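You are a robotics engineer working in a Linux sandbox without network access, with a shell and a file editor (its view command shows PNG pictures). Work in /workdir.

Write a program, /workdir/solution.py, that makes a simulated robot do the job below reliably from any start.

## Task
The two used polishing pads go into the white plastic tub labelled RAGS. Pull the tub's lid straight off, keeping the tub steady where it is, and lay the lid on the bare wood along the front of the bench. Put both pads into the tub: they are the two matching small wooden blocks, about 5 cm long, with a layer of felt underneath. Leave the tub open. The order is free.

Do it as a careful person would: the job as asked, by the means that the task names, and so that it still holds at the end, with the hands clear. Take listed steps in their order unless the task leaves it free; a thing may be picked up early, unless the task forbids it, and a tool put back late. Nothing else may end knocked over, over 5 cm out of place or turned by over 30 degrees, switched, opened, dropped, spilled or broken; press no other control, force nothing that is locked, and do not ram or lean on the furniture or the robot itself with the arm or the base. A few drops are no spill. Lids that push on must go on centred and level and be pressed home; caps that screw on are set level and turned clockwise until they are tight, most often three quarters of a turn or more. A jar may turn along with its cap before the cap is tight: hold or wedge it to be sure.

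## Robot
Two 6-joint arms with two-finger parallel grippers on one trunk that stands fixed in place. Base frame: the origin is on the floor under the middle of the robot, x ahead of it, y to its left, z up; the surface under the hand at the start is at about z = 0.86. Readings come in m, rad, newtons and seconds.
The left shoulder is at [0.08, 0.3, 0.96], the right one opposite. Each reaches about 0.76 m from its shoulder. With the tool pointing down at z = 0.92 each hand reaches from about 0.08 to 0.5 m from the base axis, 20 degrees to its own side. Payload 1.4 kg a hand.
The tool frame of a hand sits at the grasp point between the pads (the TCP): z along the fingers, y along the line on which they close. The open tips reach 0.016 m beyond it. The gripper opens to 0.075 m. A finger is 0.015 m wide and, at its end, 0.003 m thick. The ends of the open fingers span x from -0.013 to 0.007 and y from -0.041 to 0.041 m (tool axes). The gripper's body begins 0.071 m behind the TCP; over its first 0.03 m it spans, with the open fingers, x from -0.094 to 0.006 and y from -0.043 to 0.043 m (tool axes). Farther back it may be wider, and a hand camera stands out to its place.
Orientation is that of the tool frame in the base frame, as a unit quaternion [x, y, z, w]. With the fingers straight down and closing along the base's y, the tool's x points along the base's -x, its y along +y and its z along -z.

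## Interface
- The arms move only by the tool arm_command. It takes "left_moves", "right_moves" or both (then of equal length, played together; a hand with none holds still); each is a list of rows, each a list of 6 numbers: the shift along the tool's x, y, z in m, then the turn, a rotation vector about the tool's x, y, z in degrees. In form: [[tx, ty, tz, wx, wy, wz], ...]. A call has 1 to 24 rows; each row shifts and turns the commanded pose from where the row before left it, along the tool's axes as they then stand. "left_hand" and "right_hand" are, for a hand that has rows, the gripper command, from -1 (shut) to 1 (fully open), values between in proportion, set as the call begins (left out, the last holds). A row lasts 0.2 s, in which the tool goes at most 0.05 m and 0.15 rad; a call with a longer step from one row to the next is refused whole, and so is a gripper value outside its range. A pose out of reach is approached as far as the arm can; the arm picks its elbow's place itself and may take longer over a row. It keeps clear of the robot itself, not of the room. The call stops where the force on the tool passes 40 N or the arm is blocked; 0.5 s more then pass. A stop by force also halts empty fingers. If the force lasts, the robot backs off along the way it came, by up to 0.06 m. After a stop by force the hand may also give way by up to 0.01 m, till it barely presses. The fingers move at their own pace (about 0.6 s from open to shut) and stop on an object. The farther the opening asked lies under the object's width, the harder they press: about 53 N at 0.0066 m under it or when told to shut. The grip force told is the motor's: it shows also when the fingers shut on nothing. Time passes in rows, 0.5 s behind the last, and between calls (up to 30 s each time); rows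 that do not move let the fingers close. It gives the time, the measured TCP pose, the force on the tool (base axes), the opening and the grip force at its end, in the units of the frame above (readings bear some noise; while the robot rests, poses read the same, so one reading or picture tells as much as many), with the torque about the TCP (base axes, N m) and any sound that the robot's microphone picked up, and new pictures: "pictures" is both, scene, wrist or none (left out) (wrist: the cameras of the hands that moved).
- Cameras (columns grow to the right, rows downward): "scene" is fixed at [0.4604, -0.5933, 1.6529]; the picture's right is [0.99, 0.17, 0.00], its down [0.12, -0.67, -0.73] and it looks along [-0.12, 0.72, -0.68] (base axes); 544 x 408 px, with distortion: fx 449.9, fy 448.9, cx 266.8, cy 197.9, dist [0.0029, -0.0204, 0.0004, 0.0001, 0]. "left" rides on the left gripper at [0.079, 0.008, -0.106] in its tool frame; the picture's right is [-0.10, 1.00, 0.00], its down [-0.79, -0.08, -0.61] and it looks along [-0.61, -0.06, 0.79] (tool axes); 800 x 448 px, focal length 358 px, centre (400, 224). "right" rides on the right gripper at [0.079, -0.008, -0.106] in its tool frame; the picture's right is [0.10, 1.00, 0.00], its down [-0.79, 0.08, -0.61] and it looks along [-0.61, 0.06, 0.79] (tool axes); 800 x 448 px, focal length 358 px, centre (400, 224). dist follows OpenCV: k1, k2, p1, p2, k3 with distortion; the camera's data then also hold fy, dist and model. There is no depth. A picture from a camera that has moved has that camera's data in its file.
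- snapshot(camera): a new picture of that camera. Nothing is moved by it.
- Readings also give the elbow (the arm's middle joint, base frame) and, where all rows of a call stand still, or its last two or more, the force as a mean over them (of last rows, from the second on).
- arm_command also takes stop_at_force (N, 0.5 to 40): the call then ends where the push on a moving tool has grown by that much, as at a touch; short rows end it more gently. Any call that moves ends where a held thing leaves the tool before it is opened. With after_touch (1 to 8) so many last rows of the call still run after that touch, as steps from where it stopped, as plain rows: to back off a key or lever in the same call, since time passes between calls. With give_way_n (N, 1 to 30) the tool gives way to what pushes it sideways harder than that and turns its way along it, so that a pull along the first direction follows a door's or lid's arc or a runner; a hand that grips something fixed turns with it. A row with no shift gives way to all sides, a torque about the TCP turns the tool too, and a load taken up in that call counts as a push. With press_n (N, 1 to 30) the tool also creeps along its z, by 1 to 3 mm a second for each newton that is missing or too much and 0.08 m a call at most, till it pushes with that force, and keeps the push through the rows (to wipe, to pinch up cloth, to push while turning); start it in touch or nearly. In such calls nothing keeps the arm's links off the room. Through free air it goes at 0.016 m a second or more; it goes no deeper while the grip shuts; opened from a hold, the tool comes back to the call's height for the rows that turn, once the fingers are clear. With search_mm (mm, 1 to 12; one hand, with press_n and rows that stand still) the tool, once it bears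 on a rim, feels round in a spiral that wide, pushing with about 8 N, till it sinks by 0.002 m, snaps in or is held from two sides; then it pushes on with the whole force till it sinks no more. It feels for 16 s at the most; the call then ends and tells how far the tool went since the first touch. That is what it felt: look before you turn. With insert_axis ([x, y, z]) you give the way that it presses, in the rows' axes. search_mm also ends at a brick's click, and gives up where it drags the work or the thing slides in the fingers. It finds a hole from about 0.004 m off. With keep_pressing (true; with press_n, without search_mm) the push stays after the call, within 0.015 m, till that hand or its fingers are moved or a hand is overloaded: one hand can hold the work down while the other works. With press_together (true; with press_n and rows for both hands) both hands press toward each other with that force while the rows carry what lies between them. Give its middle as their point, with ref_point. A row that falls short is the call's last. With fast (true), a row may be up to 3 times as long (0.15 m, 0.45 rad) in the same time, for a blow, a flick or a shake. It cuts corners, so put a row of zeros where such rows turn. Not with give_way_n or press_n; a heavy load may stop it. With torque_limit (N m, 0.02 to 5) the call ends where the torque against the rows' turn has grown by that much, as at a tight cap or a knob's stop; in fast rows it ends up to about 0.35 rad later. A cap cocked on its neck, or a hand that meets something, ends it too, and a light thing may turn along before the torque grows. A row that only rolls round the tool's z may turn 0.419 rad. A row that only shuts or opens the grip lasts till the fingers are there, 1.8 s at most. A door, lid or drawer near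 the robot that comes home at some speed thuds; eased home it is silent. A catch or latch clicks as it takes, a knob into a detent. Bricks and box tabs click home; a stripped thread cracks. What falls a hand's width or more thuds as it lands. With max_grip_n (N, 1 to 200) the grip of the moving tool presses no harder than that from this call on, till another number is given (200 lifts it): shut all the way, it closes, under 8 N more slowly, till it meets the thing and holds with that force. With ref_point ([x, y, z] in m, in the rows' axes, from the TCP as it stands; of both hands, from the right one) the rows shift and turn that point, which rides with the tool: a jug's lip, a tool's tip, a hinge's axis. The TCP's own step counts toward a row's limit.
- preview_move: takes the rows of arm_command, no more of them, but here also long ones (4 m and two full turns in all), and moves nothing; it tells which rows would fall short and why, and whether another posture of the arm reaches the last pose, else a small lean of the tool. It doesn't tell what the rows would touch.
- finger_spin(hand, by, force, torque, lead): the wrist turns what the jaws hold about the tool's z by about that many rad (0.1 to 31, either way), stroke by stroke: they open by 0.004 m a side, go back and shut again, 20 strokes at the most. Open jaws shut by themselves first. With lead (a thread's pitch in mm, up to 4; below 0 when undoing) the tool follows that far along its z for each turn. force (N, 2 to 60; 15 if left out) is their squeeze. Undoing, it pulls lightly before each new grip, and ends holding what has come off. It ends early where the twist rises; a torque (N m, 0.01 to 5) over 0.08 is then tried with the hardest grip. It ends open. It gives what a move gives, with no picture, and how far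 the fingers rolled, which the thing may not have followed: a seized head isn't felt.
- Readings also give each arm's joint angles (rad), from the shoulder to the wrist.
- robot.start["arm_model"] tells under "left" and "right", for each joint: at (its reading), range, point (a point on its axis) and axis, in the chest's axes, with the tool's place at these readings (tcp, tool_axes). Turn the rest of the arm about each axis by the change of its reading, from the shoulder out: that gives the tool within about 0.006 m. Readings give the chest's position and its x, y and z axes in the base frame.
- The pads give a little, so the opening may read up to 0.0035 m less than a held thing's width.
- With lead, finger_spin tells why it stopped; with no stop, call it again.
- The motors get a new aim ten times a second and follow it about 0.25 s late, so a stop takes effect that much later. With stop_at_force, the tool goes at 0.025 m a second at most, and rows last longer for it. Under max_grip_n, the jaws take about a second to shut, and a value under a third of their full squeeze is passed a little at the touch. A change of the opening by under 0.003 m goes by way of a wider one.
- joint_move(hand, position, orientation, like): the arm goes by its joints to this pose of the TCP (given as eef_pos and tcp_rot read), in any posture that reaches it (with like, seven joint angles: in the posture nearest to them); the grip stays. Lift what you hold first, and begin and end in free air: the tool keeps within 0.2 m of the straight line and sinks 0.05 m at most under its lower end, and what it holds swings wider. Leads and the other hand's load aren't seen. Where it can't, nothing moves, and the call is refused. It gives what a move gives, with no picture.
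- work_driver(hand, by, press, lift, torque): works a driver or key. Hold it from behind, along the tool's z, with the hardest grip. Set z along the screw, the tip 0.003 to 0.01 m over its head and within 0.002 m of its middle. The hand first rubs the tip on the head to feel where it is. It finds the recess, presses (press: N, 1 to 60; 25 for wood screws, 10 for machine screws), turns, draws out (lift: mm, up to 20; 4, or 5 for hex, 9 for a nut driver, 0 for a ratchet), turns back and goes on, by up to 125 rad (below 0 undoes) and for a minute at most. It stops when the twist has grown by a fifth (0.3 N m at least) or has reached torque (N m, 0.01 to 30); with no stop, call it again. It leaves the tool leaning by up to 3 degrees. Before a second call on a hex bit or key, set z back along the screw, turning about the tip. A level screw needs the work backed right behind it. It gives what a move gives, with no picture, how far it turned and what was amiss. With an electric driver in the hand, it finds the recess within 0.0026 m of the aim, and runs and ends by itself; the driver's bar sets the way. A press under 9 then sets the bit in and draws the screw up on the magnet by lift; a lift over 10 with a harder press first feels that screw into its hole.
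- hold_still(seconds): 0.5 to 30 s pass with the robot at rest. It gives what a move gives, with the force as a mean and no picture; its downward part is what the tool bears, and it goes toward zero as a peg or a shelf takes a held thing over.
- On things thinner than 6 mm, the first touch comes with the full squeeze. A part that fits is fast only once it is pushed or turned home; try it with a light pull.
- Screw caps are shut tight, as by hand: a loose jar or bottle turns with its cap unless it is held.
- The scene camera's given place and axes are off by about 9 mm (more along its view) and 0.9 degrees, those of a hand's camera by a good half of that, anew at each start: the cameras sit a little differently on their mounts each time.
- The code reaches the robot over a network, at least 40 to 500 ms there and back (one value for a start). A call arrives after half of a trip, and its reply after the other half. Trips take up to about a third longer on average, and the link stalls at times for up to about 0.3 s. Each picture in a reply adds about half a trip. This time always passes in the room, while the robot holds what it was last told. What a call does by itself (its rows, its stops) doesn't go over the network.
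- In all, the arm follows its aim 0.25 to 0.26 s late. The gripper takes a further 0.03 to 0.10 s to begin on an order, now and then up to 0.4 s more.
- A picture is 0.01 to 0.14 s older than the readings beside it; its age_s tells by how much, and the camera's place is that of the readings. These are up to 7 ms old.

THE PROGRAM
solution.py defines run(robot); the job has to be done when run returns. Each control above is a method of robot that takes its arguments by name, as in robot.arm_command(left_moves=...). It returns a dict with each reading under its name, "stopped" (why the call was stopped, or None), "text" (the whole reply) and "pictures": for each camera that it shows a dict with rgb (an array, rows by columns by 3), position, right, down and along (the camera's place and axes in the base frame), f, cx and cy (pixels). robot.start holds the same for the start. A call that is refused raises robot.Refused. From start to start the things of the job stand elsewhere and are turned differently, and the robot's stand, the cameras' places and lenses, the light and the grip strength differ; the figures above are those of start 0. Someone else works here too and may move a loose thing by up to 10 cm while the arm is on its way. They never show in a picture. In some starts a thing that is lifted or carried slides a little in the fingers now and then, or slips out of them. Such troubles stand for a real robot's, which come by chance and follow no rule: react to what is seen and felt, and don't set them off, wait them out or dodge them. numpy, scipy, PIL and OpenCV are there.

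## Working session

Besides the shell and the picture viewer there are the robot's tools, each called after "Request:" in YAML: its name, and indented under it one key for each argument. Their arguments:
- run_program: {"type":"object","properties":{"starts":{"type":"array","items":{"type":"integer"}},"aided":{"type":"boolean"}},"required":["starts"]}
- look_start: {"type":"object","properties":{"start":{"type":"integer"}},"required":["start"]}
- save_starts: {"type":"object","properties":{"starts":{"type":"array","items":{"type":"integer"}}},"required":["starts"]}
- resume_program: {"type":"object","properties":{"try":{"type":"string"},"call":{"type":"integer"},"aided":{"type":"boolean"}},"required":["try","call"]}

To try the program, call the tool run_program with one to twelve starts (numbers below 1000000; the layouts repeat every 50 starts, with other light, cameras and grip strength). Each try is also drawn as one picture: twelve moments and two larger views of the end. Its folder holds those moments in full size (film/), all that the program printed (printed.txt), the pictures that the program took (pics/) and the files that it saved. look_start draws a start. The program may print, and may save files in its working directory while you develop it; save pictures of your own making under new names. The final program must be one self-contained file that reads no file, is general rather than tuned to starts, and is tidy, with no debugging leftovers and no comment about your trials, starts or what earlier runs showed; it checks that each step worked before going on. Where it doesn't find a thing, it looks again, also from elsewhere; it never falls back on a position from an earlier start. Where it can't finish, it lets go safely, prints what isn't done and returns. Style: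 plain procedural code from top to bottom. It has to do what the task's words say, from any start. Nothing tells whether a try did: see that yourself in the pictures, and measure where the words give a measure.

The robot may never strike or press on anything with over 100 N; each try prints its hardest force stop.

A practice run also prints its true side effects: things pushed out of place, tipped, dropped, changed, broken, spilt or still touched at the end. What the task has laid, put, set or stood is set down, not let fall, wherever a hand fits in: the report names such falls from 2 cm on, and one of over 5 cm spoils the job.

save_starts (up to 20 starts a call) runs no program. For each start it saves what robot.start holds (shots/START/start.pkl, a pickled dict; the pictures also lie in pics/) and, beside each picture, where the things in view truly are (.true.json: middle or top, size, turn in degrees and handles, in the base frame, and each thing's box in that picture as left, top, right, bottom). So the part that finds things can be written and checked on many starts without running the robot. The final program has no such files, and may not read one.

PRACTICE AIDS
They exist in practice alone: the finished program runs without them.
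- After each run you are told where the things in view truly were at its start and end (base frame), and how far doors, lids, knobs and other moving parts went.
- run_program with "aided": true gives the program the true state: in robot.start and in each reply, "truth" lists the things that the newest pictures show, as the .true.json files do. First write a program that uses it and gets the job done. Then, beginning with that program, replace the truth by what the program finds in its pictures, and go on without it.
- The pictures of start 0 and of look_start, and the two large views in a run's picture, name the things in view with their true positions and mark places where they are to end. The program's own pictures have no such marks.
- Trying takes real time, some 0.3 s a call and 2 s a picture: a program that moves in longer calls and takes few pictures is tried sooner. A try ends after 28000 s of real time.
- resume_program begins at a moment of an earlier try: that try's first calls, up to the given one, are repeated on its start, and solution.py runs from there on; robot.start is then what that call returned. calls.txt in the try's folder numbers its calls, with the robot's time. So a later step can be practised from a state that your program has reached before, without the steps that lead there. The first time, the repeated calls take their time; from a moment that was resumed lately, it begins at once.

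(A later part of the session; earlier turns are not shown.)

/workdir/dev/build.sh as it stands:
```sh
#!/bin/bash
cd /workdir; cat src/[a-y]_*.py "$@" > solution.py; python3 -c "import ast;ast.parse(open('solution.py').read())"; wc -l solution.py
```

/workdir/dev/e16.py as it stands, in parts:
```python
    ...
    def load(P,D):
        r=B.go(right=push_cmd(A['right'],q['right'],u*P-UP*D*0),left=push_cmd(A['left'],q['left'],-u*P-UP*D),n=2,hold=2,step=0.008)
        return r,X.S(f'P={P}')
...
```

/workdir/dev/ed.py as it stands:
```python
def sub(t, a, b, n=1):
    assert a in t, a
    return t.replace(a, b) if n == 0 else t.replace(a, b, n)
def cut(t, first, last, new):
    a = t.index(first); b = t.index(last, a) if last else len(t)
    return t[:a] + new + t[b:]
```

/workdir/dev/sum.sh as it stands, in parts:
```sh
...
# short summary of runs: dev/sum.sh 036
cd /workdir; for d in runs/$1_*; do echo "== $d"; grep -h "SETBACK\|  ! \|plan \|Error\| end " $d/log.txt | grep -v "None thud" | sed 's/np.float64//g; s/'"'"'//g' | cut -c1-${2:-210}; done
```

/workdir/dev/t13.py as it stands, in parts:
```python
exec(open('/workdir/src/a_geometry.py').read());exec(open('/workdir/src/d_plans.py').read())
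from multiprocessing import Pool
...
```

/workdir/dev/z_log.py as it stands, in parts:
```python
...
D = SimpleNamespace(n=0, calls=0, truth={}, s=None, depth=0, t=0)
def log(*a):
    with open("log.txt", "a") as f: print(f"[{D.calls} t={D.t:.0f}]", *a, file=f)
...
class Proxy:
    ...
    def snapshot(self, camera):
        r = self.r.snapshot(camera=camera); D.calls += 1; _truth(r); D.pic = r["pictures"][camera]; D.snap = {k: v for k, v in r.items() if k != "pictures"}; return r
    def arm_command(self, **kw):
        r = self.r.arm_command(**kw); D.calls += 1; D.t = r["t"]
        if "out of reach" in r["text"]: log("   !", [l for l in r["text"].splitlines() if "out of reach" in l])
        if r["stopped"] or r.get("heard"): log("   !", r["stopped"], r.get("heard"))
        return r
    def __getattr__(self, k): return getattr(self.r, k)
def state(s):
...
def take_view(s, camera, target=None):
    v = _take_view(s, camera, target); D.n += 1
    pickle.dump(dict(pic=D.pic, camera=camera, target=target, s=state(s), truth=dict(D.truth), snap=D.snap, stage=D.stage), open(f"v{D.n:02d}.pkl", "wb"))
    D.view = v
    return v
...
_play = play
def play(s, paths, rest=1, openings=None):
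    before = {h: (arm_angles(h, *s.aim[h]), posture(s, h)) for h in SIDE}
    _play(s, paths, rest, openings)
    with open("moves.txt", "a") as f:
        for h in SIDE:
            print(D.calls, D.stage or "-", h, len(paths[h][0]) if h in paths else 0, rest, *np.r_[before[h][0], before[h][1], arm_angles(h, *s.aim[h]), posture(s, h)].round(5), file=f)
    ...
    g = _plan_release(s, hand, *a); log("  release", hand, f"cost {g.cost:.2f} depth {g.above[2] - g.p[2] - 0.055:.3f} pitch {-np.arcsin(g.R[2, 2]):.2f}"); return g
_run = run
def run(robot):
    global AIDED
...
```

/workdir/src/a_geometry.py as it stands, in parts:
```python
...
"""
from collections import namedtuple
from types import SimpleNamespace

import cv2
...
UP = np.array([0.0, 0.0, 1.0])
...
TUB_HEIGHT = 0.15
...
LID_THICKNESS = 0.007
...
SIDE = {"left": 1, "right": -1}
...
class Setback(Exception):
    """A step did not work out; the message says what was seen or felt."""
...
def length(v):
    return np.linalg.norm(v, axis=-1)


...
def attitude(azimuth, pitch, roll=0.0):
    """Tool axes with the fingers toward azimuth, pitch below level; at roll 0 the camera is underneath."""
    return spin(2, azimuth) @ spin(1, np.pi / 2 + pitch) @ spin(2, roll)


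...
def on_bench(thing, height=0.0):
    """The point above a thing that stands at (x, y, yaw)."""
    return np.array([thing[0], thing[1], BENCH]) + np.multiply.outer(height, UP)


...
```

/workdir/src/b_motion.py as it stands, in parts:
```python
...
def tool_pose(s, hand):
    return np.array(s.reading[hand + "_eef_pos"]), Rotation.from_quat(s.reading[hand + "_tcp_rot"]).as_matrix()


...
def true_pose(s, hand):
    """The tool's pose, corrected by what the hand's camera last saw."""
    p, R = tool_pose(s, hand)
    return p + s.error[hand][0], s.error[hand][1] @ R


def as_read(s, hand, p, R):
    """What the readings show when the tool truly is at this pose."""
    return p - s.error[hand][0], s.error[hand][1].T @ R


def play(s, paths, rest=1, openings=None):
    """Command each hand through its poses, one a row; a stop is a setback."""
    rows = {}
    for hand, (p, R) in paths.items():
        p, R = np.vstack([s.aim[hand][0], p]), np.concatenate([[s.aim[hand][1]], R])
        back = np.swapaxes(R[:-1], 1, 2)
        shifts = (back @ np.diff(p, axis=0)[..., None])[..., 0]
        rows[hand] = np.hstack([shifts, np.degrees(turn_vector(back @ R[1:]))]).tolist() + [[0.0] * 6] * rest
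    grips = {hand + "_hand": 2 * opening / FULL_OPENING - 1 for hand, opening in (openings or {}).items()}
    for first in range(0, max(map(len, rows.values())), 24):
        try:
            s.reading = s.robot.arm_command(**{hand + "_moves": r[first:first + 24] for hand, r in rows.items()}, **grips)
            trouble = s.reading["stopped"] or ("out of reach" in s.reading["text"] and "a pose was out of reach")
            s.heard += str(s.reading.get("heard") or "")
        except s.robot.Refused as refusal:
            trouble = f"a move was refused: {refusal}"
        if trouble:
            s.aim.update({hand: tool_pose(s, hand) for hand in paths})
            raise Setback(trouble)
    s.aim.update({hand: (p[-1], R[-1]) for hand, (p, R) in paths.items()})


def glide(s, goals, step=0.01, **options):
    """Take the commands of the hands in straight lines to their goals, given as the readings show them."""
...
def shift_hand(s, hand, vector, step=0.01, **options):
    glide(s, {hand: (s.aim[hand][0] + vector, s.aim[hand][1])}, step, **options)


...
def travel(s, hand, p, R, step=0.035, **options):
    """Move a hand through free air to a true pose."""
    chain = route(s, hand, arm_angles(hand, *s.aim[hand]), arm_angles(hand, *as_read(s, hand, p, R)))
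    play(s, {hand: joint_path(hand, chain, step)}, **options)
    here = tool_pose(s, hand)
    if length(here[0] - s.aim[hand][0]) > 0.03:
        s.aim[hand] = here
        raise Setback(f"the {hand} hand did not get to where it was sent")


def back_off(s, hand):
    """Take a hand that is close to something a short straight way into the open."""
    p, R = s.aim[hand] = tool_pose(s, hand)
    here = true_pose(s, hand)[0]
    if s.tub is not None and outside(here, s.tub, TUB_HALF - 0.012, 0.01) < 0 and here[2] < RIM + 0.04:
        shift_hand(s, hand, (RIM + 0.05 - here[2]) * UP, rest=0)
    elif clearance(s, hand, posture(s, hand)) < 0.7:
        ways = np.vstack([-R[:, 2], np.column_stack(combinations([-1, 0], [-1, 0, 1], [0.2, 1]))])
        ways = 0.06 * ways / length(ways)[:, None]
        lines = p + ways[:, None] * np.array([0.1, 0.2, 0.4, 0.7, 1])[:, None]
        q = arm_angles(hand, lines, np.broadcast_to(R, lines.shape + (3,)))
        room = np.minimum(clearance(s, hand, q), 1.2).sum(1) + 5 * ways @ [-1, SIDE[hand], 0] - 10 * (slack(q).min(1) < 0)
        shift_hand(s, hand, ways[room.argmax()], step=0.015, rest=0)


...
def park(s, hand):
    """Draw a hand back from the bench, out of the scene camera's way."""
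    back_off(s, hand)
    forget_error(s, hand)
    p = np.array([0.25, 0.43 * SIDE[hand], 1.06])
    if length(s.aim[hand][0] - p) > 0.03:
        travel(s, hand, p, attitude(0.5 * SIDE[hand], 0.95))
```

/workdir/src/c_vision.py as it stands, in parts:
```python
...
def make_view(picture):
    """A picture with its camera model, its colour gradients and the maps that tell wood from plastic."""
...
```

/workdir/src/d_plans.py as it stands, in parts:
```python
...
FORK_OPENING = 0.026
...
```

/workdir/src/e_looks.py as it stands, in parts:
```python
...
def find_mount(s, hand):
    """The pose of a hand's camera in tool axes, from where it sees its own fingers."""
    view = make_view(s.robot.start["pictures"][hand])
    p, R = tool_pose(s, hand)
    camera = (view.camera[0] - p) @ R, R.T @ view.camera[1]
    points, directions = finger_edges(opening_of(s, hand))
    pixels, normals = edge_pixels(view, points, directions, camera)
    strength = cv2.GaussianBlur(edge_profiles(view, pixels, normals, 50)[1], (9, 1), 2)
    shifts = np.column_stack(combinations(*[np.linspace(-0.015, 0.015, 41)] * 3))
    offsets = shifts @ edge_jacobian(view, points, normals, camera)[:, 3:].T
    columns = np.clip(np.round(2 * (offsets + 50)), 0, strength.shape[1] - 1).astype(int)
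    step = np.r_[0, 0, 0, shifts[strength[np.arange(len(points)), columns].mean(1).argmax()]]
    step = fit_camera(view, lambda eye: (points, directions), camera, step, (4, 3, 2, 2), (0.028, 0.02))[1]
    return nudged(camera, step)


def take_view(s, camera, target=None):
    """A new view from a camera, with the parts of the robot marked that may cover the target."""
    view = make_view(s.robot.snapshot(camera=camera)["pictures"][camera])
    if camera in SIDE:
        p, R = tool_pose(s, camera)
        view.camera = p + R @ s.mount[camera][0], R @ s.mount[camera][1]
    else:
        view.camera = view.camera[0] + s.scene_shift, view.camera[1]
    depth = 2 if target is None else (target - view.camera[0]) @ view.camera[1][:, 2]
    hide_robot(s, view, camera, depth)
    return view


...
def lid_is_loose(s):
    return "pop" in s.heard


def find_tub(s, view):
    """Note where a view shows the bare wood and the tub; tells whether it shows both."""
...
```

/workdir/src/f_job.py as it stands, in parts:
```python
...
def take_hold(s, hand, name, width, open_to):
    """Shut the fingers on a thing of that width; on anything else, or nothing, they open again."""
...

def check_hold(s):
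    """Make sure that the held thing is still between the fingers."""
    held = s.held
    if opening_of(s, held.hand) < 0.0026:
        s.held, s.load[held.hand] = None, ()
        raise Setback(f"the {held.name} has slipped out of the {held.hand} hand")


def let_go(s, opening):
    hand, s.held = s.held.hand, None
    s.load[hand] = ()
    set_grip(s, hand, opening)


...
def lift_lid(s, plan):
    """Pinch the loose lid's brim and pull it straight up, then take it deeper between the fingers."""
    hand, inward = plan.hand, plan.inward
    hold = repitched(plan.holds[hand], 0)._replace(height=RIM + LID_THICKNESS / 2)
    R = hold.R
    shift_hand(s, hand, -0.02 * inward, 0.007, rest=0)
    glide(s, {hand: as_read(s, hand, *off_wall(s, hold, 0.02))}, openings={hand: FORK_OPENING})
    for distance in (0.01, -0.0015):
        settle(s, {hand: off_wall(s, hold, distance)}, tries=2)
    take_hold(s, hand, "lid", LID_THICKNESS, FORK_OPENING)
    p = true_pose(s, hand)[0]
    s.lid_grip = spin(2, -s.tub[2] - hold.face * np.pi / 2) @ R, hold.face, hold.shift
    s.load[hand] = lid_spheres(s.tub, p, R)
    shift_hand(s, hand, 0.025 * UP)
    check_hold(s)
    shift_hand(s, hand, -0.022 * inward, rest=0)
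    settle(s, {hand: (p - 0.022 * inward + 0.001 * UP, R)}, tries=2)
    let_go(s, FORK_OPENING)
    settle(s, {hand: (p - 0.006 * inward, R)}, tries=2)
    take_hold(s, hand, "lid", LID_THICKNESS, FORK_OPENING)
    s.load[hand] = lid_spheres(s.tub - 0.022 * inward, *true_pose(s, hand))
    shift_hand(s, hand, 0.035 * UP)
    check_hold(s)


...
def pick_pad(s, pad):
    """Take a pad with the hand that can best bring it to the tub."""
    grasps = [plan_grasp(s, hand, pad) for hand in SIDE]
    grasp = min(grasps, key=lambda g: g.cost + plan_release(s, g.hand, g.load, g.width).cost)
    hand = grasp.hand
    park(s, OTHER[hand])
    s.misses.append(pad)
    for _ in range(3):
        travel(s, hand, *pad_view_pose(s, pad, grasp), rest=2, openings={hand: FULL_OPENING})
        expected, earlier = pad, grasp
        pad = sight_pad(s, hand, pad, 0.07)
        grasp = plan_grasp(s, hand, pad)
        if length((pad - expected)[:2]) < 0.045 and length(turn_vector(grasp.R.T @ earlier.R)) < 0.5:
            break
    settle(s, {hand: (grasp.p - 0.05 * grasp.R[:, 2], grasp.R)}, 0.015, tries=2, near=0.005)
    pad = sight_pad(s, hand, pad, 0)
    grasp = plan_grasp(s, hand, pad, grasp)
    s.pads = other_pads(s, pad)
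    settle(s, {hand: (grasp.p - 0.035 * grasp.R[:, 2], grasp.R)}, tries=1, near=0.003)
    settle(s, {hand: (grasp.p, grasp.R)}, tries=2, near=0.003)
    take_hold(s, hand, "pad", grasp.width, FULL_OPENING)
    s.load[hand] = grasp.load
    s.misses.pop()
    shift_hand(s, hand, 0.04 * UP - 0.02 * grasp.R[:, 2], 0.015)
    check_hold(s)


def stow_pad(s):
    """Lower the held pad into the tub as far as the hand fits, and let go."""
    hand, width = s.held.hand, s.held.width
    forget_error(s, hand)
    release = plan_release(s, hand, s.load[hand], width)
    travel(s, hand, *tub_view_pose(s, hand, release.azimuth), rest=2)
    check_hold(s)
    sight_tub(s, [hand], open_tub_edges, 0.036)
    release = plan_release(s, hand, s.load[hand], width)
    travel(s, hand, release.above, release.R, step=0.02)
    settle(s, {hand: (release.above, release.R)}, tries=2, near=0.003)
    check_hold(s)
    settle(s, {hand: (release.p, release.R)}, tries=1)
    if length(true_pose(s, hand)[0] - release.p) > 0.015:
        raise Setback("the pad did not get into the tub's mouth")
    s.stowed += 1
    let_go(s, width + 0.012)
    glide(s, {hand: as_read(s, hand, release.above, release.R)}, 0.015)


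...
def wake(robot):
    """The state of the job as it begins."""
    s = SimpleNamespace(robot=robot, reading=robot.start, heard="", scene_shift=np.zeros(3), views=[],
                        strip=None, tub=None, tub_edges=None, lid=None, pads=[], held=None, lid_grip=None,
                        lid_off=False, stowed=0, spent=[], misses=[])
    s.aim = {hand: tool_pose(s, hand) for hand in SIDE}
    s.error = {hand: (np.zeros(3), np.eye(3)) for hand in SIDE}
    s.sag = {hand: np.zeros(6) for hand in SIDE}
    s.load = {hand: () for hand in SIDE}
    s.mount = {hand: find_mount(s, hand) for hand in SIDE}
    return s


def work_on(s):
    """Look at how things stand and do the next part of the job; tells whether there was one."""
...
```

```bash
cd /workdir && cat > dev/lag.py <<'E'
import sys,numpy as np
np.set_printoptions(precision=3,suppress=True,linewidth=200)
run,hand,a,b=sys.argv[1],sys.argv[2],int(sys.argv[3]),int(sys.argv[4])
for l in open(f'runs/{run}/moves.txt'):
    w=l.split(); v=np.array(w[5:],float).reshape(4,6)
    if w[2]==hand and a<=int(w[0])<=b and w[3]!='0': print(*w[:2],*w[3:5],'aim',v[2],'lag',v[2]-v[3])
E
python3 dev/lag.py 038_start10 right 60 96; sed 's/np.float64//g; s/array//g' runs/038_start10/log.txt | awk -F'[][ ]' '$2>=78 && $2<=95' | cut -c1-200
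```

```text
80 look_over_bench 10 2 aim [ 0.491 -0.188  1.617  1.24   0.14   0.267] lag [-0.005  0.029 -0.038  0.019  0.003  0.01 ]
82 pick_pad 10 2 aim [0.43  0.9   0.698 1.003 0.177 0.286] lag [-0.006  0.053 -0.085  0.04   0.001  0.008]
84 pick_pad 9 2 aim [ 0.224  0.938  0.658  1.07  -0.528 -0.787] lag [-0.006  0.043 -0.065  0.033 -0.007  0.003]
86 pick_pad 4 1 aim [ 0.18   1.063  0.66   1.007 -0.73  -0.946] lag [-0.006  0.033 -0.05   0.017 -0.004  0.006]
87 pick_pad 2 1 aim [ 0.181  1.033  0.66   0.999 -0.715 -0.935] lag [-0.004  0.006 -0.048  0.023  0.007  0.012]
89 pick_pad 2 1 aim [ 0.199  1.025  0.7    0.961 -0.733 -0.926] lag [ 0.004  0.004 -0.034  0.016 -0.002  0.009]
90 pick_pad 6 1 aim [ 0.244  1.116  0.648  0.891 -0.7   -0.876] lag [ 0.     0.035 -0.05   0.02   0.005  0.014]
91 pick_pad 1 1 aim [ 0.232  1.127  0.643  0.903 -0.716 -0.872] lag [-0.005  0.035 -0.048  0.028 -0.002  0.011]
92 pick_pad 1 3 aim [ 0.232  1.127  0.643  0.903 -0.716 -0.872] lag [-0.005  0.028 -0.04   0.026 -0.002  0.006]
93 pick_pad 4 1 aim [ 0.208  1.208  0.265  1.22  -0.727 -0.901] lag [-0.009 -0.002 -0.064  0.013 -0.012  0.005]
95 stow_pad 12 2 aim [0.809 0.669 0.645 1.143 0.388 0.435] lag [-0.003  0.045 -0.118  0.06   0.005  0.009]
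[79 t=136]   v13 search open_tub_edges [0.52, 0.29, 0.28] [0.539 0.228 1.833]
[79 t=136] look_over_bench
[81 t=140]   v14 sight right open_tub_edges score 0.63 at [0.521 0.229 1.815] vs truth [-6.  1.] 1deg dz 7.1 tilt 3.5 (0.7s)
[81 t=140]   v14 pads 1: 0.44[21.  1.  4.] 0.26FALSE[0.59 0.13 1.62] 0.22FALSE[ 0.65 -0.5   1.95] 0.20FALSE[ 0.61 -0.02  2.72]
[81 t=140] pick_pad
[81 t=140]   grasp left cost 3.44 az 5.94 pitch 0.65 w 0.052
[81 t=140]   grasp right cost 0.97 az 6.18 pitch 0.86 w 0.052
[81 t=140]   release left cost -0.19 depth 0.030 pitch 0.91
[81 t=140]   release right cost 1.49 depth -0.008 pitch 0.21
[83 t=145]   v15 pads 1: 0.54[-6. -9.  4.] 0.17FALSE[ 0.59 -0.03  1.65] 0.13[-20.   1.  44.] 0.12FALSE[ 0.6  -0.01  1.41]
[83 t=145]   v15 sight right pad_edges score 0.55 at [ 0.609 -0.085  1.459] vs truth [ 5. -7.] 4deg dz 10.1 tilt 0.7 (0.3s)
[83 t=145]   grasp right cost 0.64 az 1.34 pitch 0.72 w 0.032
[85 t=149]   v16 pads 1: 0.41[ -1. -13.   3.] 0.38[ -2. -16.   2.] 0.22[ 2. -0.  7.] 0.16FALSE[0.62 0.   2.03]
[85 t=149]   v16 sight right pad_edges score 0.44 at [ 0.611 -0.073  1.426] vs truth [7. 5.] 2deg dz 9.7 tilt 2.1 (0.3s)
[85 t=149]   grasp right cost 0.83 az 1.31 pitch 0.72 w 0.032
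[87 t=153]   settle 2 {'right': ([ 2., -1., -3.])}
[88 t=153]   v17 sight right pad_edges score 0.50 at [ 0.61  -0.077  1.43 ] vs truth [6. 1.] 2deg dz 4.7 tilt 1.3 (0.3s)
[88 t=153]   grasp right cost 0.64 az 1.31 pitch 0.72 w 0.032
[89 t=154]   settle 1 {'right': ([-1., -1., -0.])}
[91 t=157]   settle 2 {'right': ([ 0., -0.,  1.])}
[92 t=159]   grip right 0 -> 0.0312 52.5 true tcp [ 0.609 -0.082  0.882]
[94 t=161]   after pick_pad ite tub:[0.527, 0.228, 0.935]y103t0 tub lid:[0.523, 0.05, 0.863]y15t0 oil pad:[0.607, -0.09, 0.931]y-108t2 wax pad:[0.528, 0.254, 0.878]y-34t0 w [0.064, 0.0311]
[94 t=161] stow_pad
[94 t=161]   release right cost 0.99 depth -0.008 pitch 0.21
```

```bash
cd /workdir && python3 - <<'E'
import pickle
d=pickle.load(open('runs/038_start10/v15.pkl','rb'))
r=d['s']['reading']; print(r.keys()); print(r['text'][:900]); print(d['snap'].keys())
E
grep -h "out of reach" runs/*/log.txt runs/*/printed.txt | cut -c1-260 | sort | uniq | head -8; python3 dev/lag.py 038_start10 right 0 60
```

```text
dict_keys(['stopped', 'text', 't', 'left_eef_pos', 'left_tcp_rot', 'left_wrist_force', 'left_mean force', 'left_torque', 'left_gripper_width', 'left_grip_force', 'left_joint angles', 'left_elbow', 'right_eef_pos', 'right_tcp_rot', 'right_wrist_force', 'right_mean force', 'right_torque', 'right_gripper_width', 'right_grip_force', 'right_joint angles', 'right_elbow', "right joints allow a turn about the tool's z of", 'chest position', 'chest axes', 'truth'])
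t: 144.9
left_eef_pos: [0.2494, 0.429, 1.063]
left_tcp_rot: [-0.237, 0.924, 0.083, 0.288]
left_wrist_force: [1.2, 0.9, 2.3]
left_mean force: [1.44, 0.43, 1.79]
left_torque: [-0.02, 0.04, 0.06]
left_gripper_width: 0.064
left_grip_force: 0.1
left_joint angles: [-0.613, -0.499, 0.0, 1.93, 1.101, 1.525, -0.096]
left_elbow: [-0.0272, 0.239, 1.1918]
right_eef_pos: [0.5702, -0.0813, 0.9533]
right_tcp_rot: [-0.052, 0.958, 0.015, 0.282]
right_wrist_force: [-2.8, -0.6, 0.8]
right_mean force: [-3.97, -1.83, -0.99]
right_torque: [-0.03, 0.1, 0.05]
right_gripper_width: 0.075
right_grip_force: 0.1
right_joint angles: [0.436, 0.848, 0.0, 0.782, 0.965, 1.745, 0.279]
right_elbow: [0.258, -0.2079, 1.1351]
right joints allow a turn about the tool's z of: [1.745, -2.269]
chest position: [-0.0001, -0.0001, 0.9599]
chest axes: [[1.0, 0.0, 0.0], [0.0, 1.0, 0.0], [0.0, 0.0, 1.0]]
dict_keys(['stopped', 'text', 'taken', 'truth'])
<run_path>.Setback: a pose was out of reach
[6 t=13]   SETBACK in brace_tub a pose was out of reach
[7 t=15]   SETBACK in brace_tub a pose was out of reach
[7 t=16]   SETBACK in brace_tub a pose was out of reach
[70 t=122]   SETBACK in survey a pose was out of reach
[91 t=172]   SETBACK in stow_pad a pose was out of reach
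a pose was out of reach
dict_keys(['stopped', 'text', 't', 'left_eef_pos', 'left_tcp_rot', 'left_wrist_force', 'left_torque', 'left_gripper_width', 'left_grip_force', 'left_joint angles', 'left_elbow', 'right_eef_pos', 'right_tcp_rot', 'right_wrist_force', 'right_torque', 'right_grip
2 - 3 0 aim [-0.006  0.442  1.562  1.147  0.006 -0.004] lag [-0.001 -0.014 -0.008  0.006 -0.     0.001]
4 look_for_tub 9 1 aim [-0.636 -0.509  1.952  1.082 -0.079 -0.111] lag [0.013 0.007 0.001 0.009 0.01  0.005]
6 look_over_bench 10 2 aim [ 0.51  -0.216  1.639  1.249  0.149  0.284] lag [-0.004  0.017 -0.008  0.006 -0.008 -0.001]
9 brace_tub 25 2 aim [ 0.37   1.205  0.964 -0.907 -1.372 -1.268] lag [-0.007  0.025  0.002 -0.04  -0.006  0.031]
13 brace_tub 6 1 aim [ 0.4    1.255  0.891 -0.809 -1.294 -1.32 ] lag [ 0.006  0.033 -0.002 -0.036  0.011  0.033]
14 brace_tub 2 1 aim [ 0.404  1.263  0.906 -0.822 -1.289 -1.3  ] lag [ 0.006  0.025  0.011 -0.032  0.006  0.018]
18 loosen_lid 10 1 aim [ 0.525  1.069  1.219 -0.87  -1.168 -1.422] lag [ 0.005 -0.003  0.007 -0.019  0.004  0.014]
19 loosen_lid 1 1 aim [ 0.524  1.061  1.204 -0.85  -1.182 -1.409] lag [ 0.004 -0.001 -0.007 -0.016 -0.005  0.026]
20 loosen_lid 2 1 aim [ 0.516  1.083  1.201 -0.862 -1.167 -1.406] lag [-0.001  0.021 -0.008 -0.018  0.001  0.022]
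21 loosen_lid 2 1 aim [ 0.54   1.095  1.177 -0.831 -1.158 -1.423] lag [ 0.008  0.025 -0.006 -0.008  0.004  0.006]
22 loosen_lid 2 1 aim [ 0.543  1.1    1.19  -0.829 -1.155 -1.431] lag [ 0.009  0.03   0.007 -0.015  0.004  0.015]
23 loosen_lid 5 1 aim [ 0.564  1.071  1.181 -0.812 -1.188 -1.445] lag [ 0.027  0.005 -0.008 -0.001 -0.026  0.02 ]
24 loosen_lid 5 1 aim [ 0.587  1.071  1.181 -0.81  -1.209 -1.444] lag [ 0.049  0.011 -0.007 -0.02  -0.033  0.03 ]
25 loosen_lid 1 1 aim [ 0.587  1.071  1.181 -0.81  -1.209 -1.444] lag [ 0.048  0.013 -0.008 -0.024 -0.032  0.028]
26 loosen_lid 5 1 aim [ 0.549  1.07   1.182 -0.813 -1.174 -1.445] lag [ 0.013  0.01  -0.003 -0.029  0.001  0.027]
27 loosen_lid 5 1 aim [ 0.534  1.07   1.183 -0.814 -1.159 -1.446] lag [-0.     0.01  -0.001 -0.013  0.003  0.015]
29 lift_lid 3 0 aim [ 0.499  1.052  1.223 -0.848 -1.194 -1.433] lag [-0.005  0.002  0.    -0.02  -0.008  0.015]
30 lift_lid 2 1 aim [ 0.503  0.982  1.213 -0.604 -1.194 -1.577] lag [-0.001  0.001 -0.007 -0.013 -0.005  0.009]
31 lift_lid 3 1 aim [ 0.528  1.016  1.181 -0.614 -1.173 -1.558] lag [ 0.003  0.035 -0.016 -0.029  0.002  0.03 ]
32 lift_lid 1 1 aim [ 0.516  1.029  1.172 -0.629 -1.186 -1.545] lag [-0.004  0.032 -0.005 -0.035 -0.008  0.022]
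33 lift_lid 3 1 aim [ 0.545  1.042  1.152 -0.605 -1.152 -1.56 ] lag [ 0.008  0.024  0.006 -0.039  0.005  0.024]
34 lift_lid 2 1 aim [ 0.549  1.014  1.174 -0.626 -1.152 -1.542] lag [ 0.011 -0.     0.013 -0.025 -0.006  0.015]
35 lift_lid 1 3 aim [ 0.549  1.014  1.174 -0.626 -1.152 -1.542] lag [ 0.01   0.004  0.009 -0.019 -0.006  0.019]
36 lift_lid 3 1 aim [ 0.549  0.974  1.146 -0.558 -1.152 -1.542] lag [ 0.001 -0.008  0.002 -0.031 -0.008  0.022]
37 lift_lid 3 0 aim [ 0.51   0.949  1.195 -0.582 -1.19  -1.542] lag [-0.006  0.005  0.    -0.042 -0.015  0.022]
38 lift_lid 4 1 aim [ 0.492  1.012  1.193 -0.632 -1.217 -1.563] lag [-0.004  0.03   0.001 -0.042 -0.007  0.02 ]
39 lift_lid 1 1 aim [ 0.502  1.018  1.194 -0.632 -1.195 -1.549] lag [ 0.003  0.035  0.001 -0.042  0.006  0.035]
40 lift_lid 1 3 aim [ 0.502  1.018  1.194 -0.632 -1.195 -1.549] lag [ 0.002  0.036 -0.001 -0.04  -0.001  0.034]
41 lift_lid 3 1 aim [ 0.53   1.043  1.159 -0.612 -1.166 -1.541] lag [ 0.003  0.032 -0.015 -0.016  0.003  0.02 ]
42 lift_lid 3 1 aim [ 0.529  1.019  1.146 -0.586 -1.181 -1.563] lag [ 0.002  0.01  -0.014 -0.025 -0.006  0.021]
43 lift_lid 1 3 aim [ 0.529  1.019  1.146 -0.586 -1.181 -1.563] lag [ 0.002  0.009 -0.01  -0.016 -0.005  0.026]
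44 lift_lid 4 1 aim [ 0.529  0.968  1.1   -0.488 -1.181 -1.563] lag [ 0.002  0.003 -0.023 -0.014 -0.006  0.024]
48 lay_lid 23 1 aim [ 0.928  0.573  1.638  0.037  0.704 -1.139] lag [-0.001  0.03  -0.024  0.011 -0.001  0.014]
49 lay_lid 7 1 aim [ 0.927  0.674  1.687 -0.092  0.703 -1.117] lag [-0.002  0.021 -0.007  0.017 -0.006  0.017]
50 lay_lid 1 3 aim [ 0.927  0.674  1.687 -0.092  0.703 -1.117] lag [-0.002  0.021 -0.006  0.014 -0.006  0.009]
51 lay_lid 5 1 aim [ 0.953  0.698  1.804 -0.24   0.723 -1.119] lag [ 0.003  0.021  0.004 -0.006  0.     0.009]
52 lay_lid 4 1 aim [ 0.962  0.634  1.724  0.131  0.63  -0.988] lag [ 0.003  0.    -0.01   0.02  -0.022  0.014]
53 lay_lid 7 1 aim [ 1.034  0.501  1.787  0.244  0.672 -0.915] lag [-0.    -0.003  0.003  0.014 -0.003  0.01 ]
55 look_for_tub 20 1 aim [-0.636 -0.509  1.952  1.082 -0.079 -0.111] lag [ 0.011  0.014  0.017 -0.016 -0.006  0.01 ]
57 look_over_bench 10 2 aim [ 0.491 -0.188  1.617  1.24   0.14   0.267] lag [-0.005  0.011  0.02  -0.028 -0.005 -0.008]
59 pick_pad 10 1 aim [-0.636 -0.509  1.952  1.082 -0.079 -0.111] lag [-0.037 -0.005  0.011 -0.006 -0.038 -0.034]
```

```bash
cd /workdir && grep -h "  ! " runs/0[0-2]*/log.txt runs/03[0-6]*/log.txt 2>/dev/null | grep -v "None pop\|None thud" | cut -c1-330 | sed 's/^\[[0-9]* t=[0-9]*\]//' | sort | uniq -c | sort -rn | head; grep -rh "reach" runs/*/printed.txt | cut -c1-300 | sort | uniq -c | sort -rn | head -8
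```

```text
      3 <run_path>.Setback: a pose was out of reach
      2 a pose was out of reach
      1 right hand out of reach, approached as far as the arm can: row 4 (row 4: joint 4 at its end (1 is at the shoulder); short by 0.011 m and 0.0 rad)
      1 right hand out of reach, approached as far as the arm can: row 1 (row 1: the arm can't take that pose from this posture; short by 0.0 m and 0.052 rad)
      1 heard: thud dict_keys(['stopped', 'text', 't', 'left_eef_pos', 'left_tcp_rot', 'left_wrist_force', 'left_mean force', 'left_torque', 'left_gripper_width', 'left_grip_force', 'left_joint angles', 'left_elbow', 'right_eef_pos', 'right_tcp_rot', 'right_wrist_force', 'right_mean force', 'right_torque', 
      1 every row is in reach
      1 dict_keys(['stopped', 'text', 't', 'left_eef_pos', 'left_tcp_rot', 'left_wrist_force', 'left_torque', 'left_gripper_width', 'left_grip_force', 'left_joint angles', 'left_elbow', 'right_eef_pos', 'right_tcp_rot', 'right_wrist_force', 'right_torque', 'right_gripper_width', 'right_grip_force', 'right_j
```

```bash
cd /workdir && cat > dev/z_reach.py <<'E'


def run(robot):
    s = wake(robot)
    np.set_printoptions(precision=4, suppress=True)
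    shift_hand(s, "right", 0.15 * UP, 0.03)
    print("A", tool_pose(s, "right")[0], s.aim["right"][0])
    r = robot.arm_command(right_moves=[[-0.03, 0, 0, 0, 0, 0]] * 10 + [[0] * 6])
    print("B", r["right_eef_pos"], r["stopped"], [l[:200] for l in r["text"].splitlines() if "reach" in l or "command" in l])
    r = robot.arm_command(right_moves=[[0.03, 0, 0, 0, 0, 0]] * 10 + [[0] * 6])
    print("C", r["right_eef_pos"], r["right_tcp_rot"], r["stopped"], [l[:200] for l in r["text"].splitlines() if "reach" in l or "command" in l])
    t = r["t"]
    r = robot.joint_move(hand="right", position=list(s.aim["right"][0]), orientation=list(Rotation.from_matrix(s.aim["right"][1]).as_quat()), like=r["right_joint angles"])
    print("D", r["right_eef_pos"], r["t"] - t, r["stopped"], r["text"][:80])
E
dev/build.sh dev/z_reach.py
```

```text
1384 solution.py
```

Request:
run_program:
  starts: [14]
  aided: true

```text
start 14: the program crashed; ended at 2 s after 1 calls; force stops 0; side effects: none; picture: runs/039_start14/film.png
truly, at the start (base frame, m): white tub middle [0.609, 0.063, 0.935], turned -11.0 degrees; bench front strip top [0.605, -0.55, 0.86], turned -90.0 degrees; felt oil pad middle [0.685, -0.065, 0.874], turned -164.0 degrees; felt wax pad middle [0.549, -0.109, 0.874], turned -127.0 degrees; white tub lid middle [0.609, 0.063, 1.014], turned -11.0 degrees; oil dish middle [0.795, 0.28, 0.874], turned -90.0 degrees; sanding block middle [0.815, 0.37, 0.878], turned -2.0 degrees; guitar bridge middle [0.795, -0.115, 0.869], turned -10.0 degrees; bone nut blank middle [0.835, 0.195, 0.866], turned -82.0 degrees
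truly, at the end (base frame, m): white tub middle [0.609, 0.063, 0.935], turned -11.0 degrees; bench front strip top [0.605, -0.55, 0.86], turned -90.0 degrees; felt oil pad middle [0.685, -0.065, 0.874], turned -164.0 degrees; felt wax pad middle [0.549, -0.109, 0.874], turned -127.0 degrees; white tub lid middle [0.609, 0.063, 1.014], turned -11.0 degrees; oil dish middle [0.795, 0.28, 0.874], turned -90.0 degrees; sanding block middle [0.815, 0.37, 0.878], turned -2.0 degrees; guitar bridge middle [0.795, -0.115, 0.869], turned -10.0 degrees; bone nut blank middle [0.835, 0.195, 0.866], turned -82.0 degrees
Traceback (most recent call last):
  File "solution.py", line 1376, in run
    shift_hand(s, "right", 0.15 * UP, 0.03)
    ~~~~~~~~~~^^^^^^^^^^^^^^^^^^^^^^^^^^^^^
  File "solution.py", line 261, in shift_hand
    glide(s, {hand: (s.aim[hand][0] + vector, s.aim[hand][1])}, step, **options)
    ~~~~~^^^^^^^^^^^^^^^^^^^^^^^^^^^^^^^^^^^^^^^^^^^^^^^^^^^^^^^^^^^^^^^^^^^^^^^
  File "solution.py", line 256, in glide
    play(s, {hand: (s.aim[hand][0] + shares * (p - s.aim[hand][0]), s.aim[hand][1] @ turn(shares * turns[hand]))
    ~~~~^^^^^^^^^^^^^^^^^^^^^^^^^^^^^^^^^^^^^^^^^^^^^^^^^^^^^^^^^^^^^^^^^^^^^^^^^^^^^^^^^^^^^^^^^^^^^^^^^^^^^^^^
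  File "solution.py", line 247, in play
    raise Setback(trouble)
<run_path>.Setback: a pose was out of reach
```

```bash
cd /workdir && sed -i 's|    shift_hand(s, "right", 0.15 \* UP, 0.03)|    glide(s, {"right": (s.aim["right"][0] + 0.02 * UP, s.aim["right"][1])}); travel(s, "right", np.array([0.42, -0.3, 1.1]), attitude(0, 0.6))|; s|\[\[-0.03, 0, 0, 0, 0, 0\]\]|[[-0.02, 0, 0.027, 0, 0, 0]]|; s|\[\[0.03, 0, 0, 0, 0, 0\]\]|[[0.02, 0, -0.027, 0, 0, 0]]|' dev/z_reach.py && dev/build.sh dev/z_reach.py
```

```text
1384 solution.py
```

Request:
run_program:
  starts: [14]
  aided: true

```text
start 14: the program ran to its end; ended at 10 s after 5 calls; force stops 0; side effects: none; picture: runs/040_start14/film.png
truly, at the start (base frame, m): white tub middle [0.609, 0.063, 0.935], turned -11.0 degrees; bench front strip top [0.605, -0.55, 0.86], turned -90.0 degrees; felt oil pad middle [0.685, -0.065, 0.874], turned -164.0 degrees; felt wax pad middle [0.549, -0.109, 0.874], turned -127.0 degrees; white tub lid middle [0.609, 0.063, 1.014], turned -11.0 degrees; oil dish middle [0.795, 0.28, 0.874], turned -90.0 degrees; sanding block middle [0.815, 0.37, 0.878], turned -2.0 degrees; guitar bridge middle [0.795, -0.115, 0.869], turned -10.0 degrees; bone nut blank middle [0.835, 0.195, 0.866], turned -82.0 degrees
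truly, at the end (base frame, m): white tub middle [0.609, 0.063, 0.935], turned -11.0 degrees; felt oil pad middle [0.685, -0.065, 0.874], turned -164.0 degrees; felt wax pad middle [0.549, -0.109, 0.874], turned -127.0 degrees; white tub lid middle [0.609, 0.063, 1.014], turned -11.0 degrees; oil dish middle [0.795, 0.28, 0.874], turned -90.0 degrees; sanding block middle [0.815, 0.37, 0.878], turned -2.0 degrees; pickup selector switch middle [0.85, -0.284, 0.967], turned to -0.0 degrees (shut -22.0, open 22.0); bone nut blank middle [0.835, 0.195, 0.866], turned -82.0 degrees
truly, parts that move: pickup selector switch turns from -22 (shut) to 22 (open) degrees: -0 at the start, -0 to -0 on the way, -0 at the end
A [ 0.4187 -0.3011  1.0988] [ 0.42 -0.3   1.1 ]
B [0.6574, -0.3022, 1.1223] None ['right hand out of reach, approached as far as the arm can: row 8 (row 8: the arm is stretched; short by 0.03 m and 0.0 rad)']
C [0.3226, -0.3005, 1.0992] [0.0, 0.885, 0.0, 0.466] None []
D [0.4174, -0.3007, 1.0992] 1.0 None t: 10.4
left_eef_pos: [0.3987, 0.3006, 0.8848]
left_tcp_rot: [0.0, 1.0, -0.004,
```

```bash
cd /workdir && python3 - <<'E'
exec(open('dev/ed.py').read())
t=open('src/b_motion.py').read()
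t=sub(t,'''            s.reading = s.robot.arm_command(**{hand + "_moves": r[first:first + 24] for hand, r in rows.items()}, **grips)
            trouble = s.reading["stopped"] or ("out of reach" in s.reading["text"] and "a pose was out of reach")
            s.heard += str(s.reading.get("heard") or "")
''','''            moves = {hand + "_moves": r[first:first + 24] for hand, r in rows.items()}
            s.reading = listen(s, s.robot.arm_command(**moves, **grips))
            trouble = s.reading["stopped"] or ("out of reach" in s.reading["text"] and "a pose was out of reach")
''')
t=sub(t,'''            s.aim.update({hand: tool_pose(s, hand) for hand in paths})
            raise Setback(trouble)
''','''            lose_track(s, paths)
            raise Setback(trouble)
''')
t=sub(t,'''def play(s, paths,''','''def listen(s, reply):
    s.heard += str(reply.get("heard") or "")
    return reply


def lose_track(s, hands):
    """After a move that was cut short, a hand's command is known only to lie near its readings."""
    for hand in hands:
        s.aim[hand] = tool_pose(s, hand)
        s.adrift.add(hand)


def play(s, paths,''')
t=sub(t,'''    here = tool_pose(s, hand)
    if length(here[0] - s.aim[hand][0]) > 0.03:
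        s.aim[hand] = here
''','''    if length(tool_pose(s, hand)[0] - s.aim[hand][0]) > 0.035:
        lose_track(s, [hand])
''')
t=sub(t,'''    p, R = s.aim[hand] = tool_pose(s, hand)
    here = true_pose''','''    p, R = tool_pose(s, hand)
    here = true_pose''')
t=cut(t,'''    p = np.array([0.25, 0.43 * SIDE[hand], 1.06])''',None,'''    p, R = np.array([0.25, 0.43 * SIDE[hand], 1.06]), attitude(0.5 * SIDE[hand], 0.95)
    if length(s.aim[hand][0] - p) > 0.03:
        travel(s, hand, p, R)
    if hand in s.adrift:
        s.adrift.remove(hand)
        with suppress(s.robot.Refused):
            goal = {"position": p.tolist(), "orientation": Rotation.from_matrix(R).as_quat().tolist()}
            s.reading = listen(s, s.robot.joint_move(hand=hand, like=s.reading[hand + "_joint angles"], **goal))
            s.aim[hand] = p, R
''')
open('src/b_motion.py','w').write(t)

t=open('src/a_geometry.py').read()
t=sub(t,"from collections import namedtuple\n","from collections import namedtuple\nfrom contextlib import suppress\n")
open('src/a_geometry.py','w').write(t)

t=open('src/e_looks.py').read()
t=sub(t,'''make_view(s.robot.snapshot(camera=camera)["pictures"][camera])''','''make_view(listen(s, s.robot.snapshot(camera=camera))["pictures"][camera])''')
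t=sub(t,'''    return "pop" in s.heard''','''    """The lid pops as it comes out of its seat, and snaps if it goes home again."""
    return s.heard.rfind("pop") > s.heard.rfind("snap")''')
open('src/e_looks.py','w').write(t)

t=open('src/f_job.py').read()
t=sub(t,'''    take_hold(s, hand, "lid", LID_THICKNESS, FORK_OPENING)
    p = true_pose(s, hand)[0]
''','''    take_hold(s, hand, "lid", LID_THICKNESS, FORK_OPENING)
    if not lid_is_loose(s):
        let_go(s, FORK_OPENING)
        raise Setback("the lid has snapped shut again")
    p = true_pose(s, hand)[0]
''')
t=sub(t,"0.04 * UP - 0.02 * grasp.R[:, 2], 0.015)","0.01 * UP - 0.045 * grasp.R[:, 2], 0.015)")
t=sub(t,'''    if length(true_pose(s, hand)[0] - release.p) > 0.015:
        raise Setback("the pad did not get into the tub's mouth")
''','''    check_hold(s)
    miss = true_pose(s, hand)[0] - release.p
    if length(miss[:2]) > 0.012 or miss[2] > 0.015:
        raise Setback("the pad did not get into the tub's mouth")
''')
t=sub(t,"lid_off=False, stowed=0, spent=[], misses=[])","lid_off=False, stowed=0, spent=[], misses=[], adrift=set())")
t=cut(t,"def run(robot):",None,'''def put_back(s):
    """Set the held thing down where it was taken, or failing that leave it low over the bench."""
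    hand, (p, R) = s.held.hand, s.held.taken_at
    with suppress(Setback):
        back_off(s, hand)
        travel(s, hand, p + 0.04 * UP, R, step=0.02)
        glide(s, {hand: as_read(s, hand, p + 0.003 * UP, R)})
    let_go(s, s.held.width + 0.02)


def run(robot):
    s = wake(robot)
    find_tub(s, take_view(s, "scene"))
    with suppress(Setback):
        glide(s, {hand: (s.aim[hand][0] + 0.025 * UP, s.aim[hand][1]) for hand in SIDE}, rest=0)
    troubles = []
    for _ in range(14):
        try:
            if not work_on(s):
                break
        except Setback as trouble:
            print(f"Setback: {trouble}.")
            troubles.append(str(trouble))
            if troubles.count(str(trouble)) > 3:
                break
    if s.held:
        with suppress(Setback):
            put_back(s)
    for hand in SIDE:
        with suppress(Setback):
            park(s, hand)
    if not s.lid_off:
        print("Not done: the lid is still on the tub.")
    elif s.lid is None:
        print("Not done for certain: the lid is off, but it has not been seen lying on the bare wood.")
    if s.stowed < 2:
        print(f"Not done: {2 - s.stowed} of the two pads did not get into the tub.")
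''')
open('src/f_job.py','w').write(t)

t=open('dev/z_log.py').read()
t=sub(t,'''    def __getattr__(self, k)''','''    def joint_move(self, **kw):
        r = self.r.joint_move(**kw); D.calls += 1; D.t = r["t"]; log("  rebase", kw["hand"], r["stopped"]); return r
    def __getattr__(self, k)''')
t=sub(t,'''_run = run
''','''_lift_lid = lift_lid
def lift_lid(s, plan):
    _lift_lid(s, plan)
    D.stage = "lifted " + plan.hand
    for h in SIDE: take_view(s, h, on_bench(s.tub, TUB_HEIGHT))
    log(f"  lifted views v{D.n - 1:02d} v{D.n:02d}")
_run = run
''')
open('dev/z_log.py','w').write(t)
E
dev/build.sh dev/z_log.py
```

```text
1544 solution.py
```

Request:
run_program:
  starts: [14]
  aided: true

```text
start 14: the program ran to its end; ended at 202 s after 117 calls; force stops 0; side effects: none; picture: runs/041_start14/film.png
truly, at the start (base frame, m): white tub middle [0.609, 0.063, 0.935], turned -11.0 degrees; bench front strip top [0.605, -0.55, 0.86], turned -90.0 degrees; felt oil pad middle [0.685, -0.065, 0.874], turned -164.0 degrees; felt wax pad middle [0.549, -0.109, 0.874], turned -127.0 degrees; white tub lid middle [0.609, 0.063, 1.014], turned -11.0 degrees; oil dish middle [0.795, 0.28, 0.874], turned -90.0 degrees; sanding block middle [0.815, 0.37, 0.878], turned -2.0 degrees; guitar bridge middle [0.795, -0.115, 0.869], turned -10.0 degrees; bone nut blank middle [0.835, 0.195, 0.866], turned -82.0 degrees
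truly, at the end (base frame, m): white tub middle [0.612, 0.058, 0.935], turned -8.0 degrees; bench front strip top [0.605, -0.55, 0.86], turned -90.0 degrees; felt oil pad middle [0.685, -0.065, 0.874], turned -164.0 degrees; white tub lid middle [0.612, -0.283, 0.863], turned -90.0 degrees
truly, parts that move: pickup selector switch turns from -22 (shut) to 22 (open) degrees: -0 at the start, -0 to -0 on the way, -0 at the end; low E tuning key turns from 0 (shut) to 360 (open) degrees: -0 at the start, -0 to -0 on the way, -0 at the end; A tuning key turns from 0 (shut) to 360 (open) degrees: -0 at the start, -0 to -0 on the way, -0 at the end; D tuning key turns from 0 (shut) to 360 (open) degrees: -0 at the start, -0 to -0 on the way, -0 at the end
Not done: 1 of the two pads did not get into the tub.
```

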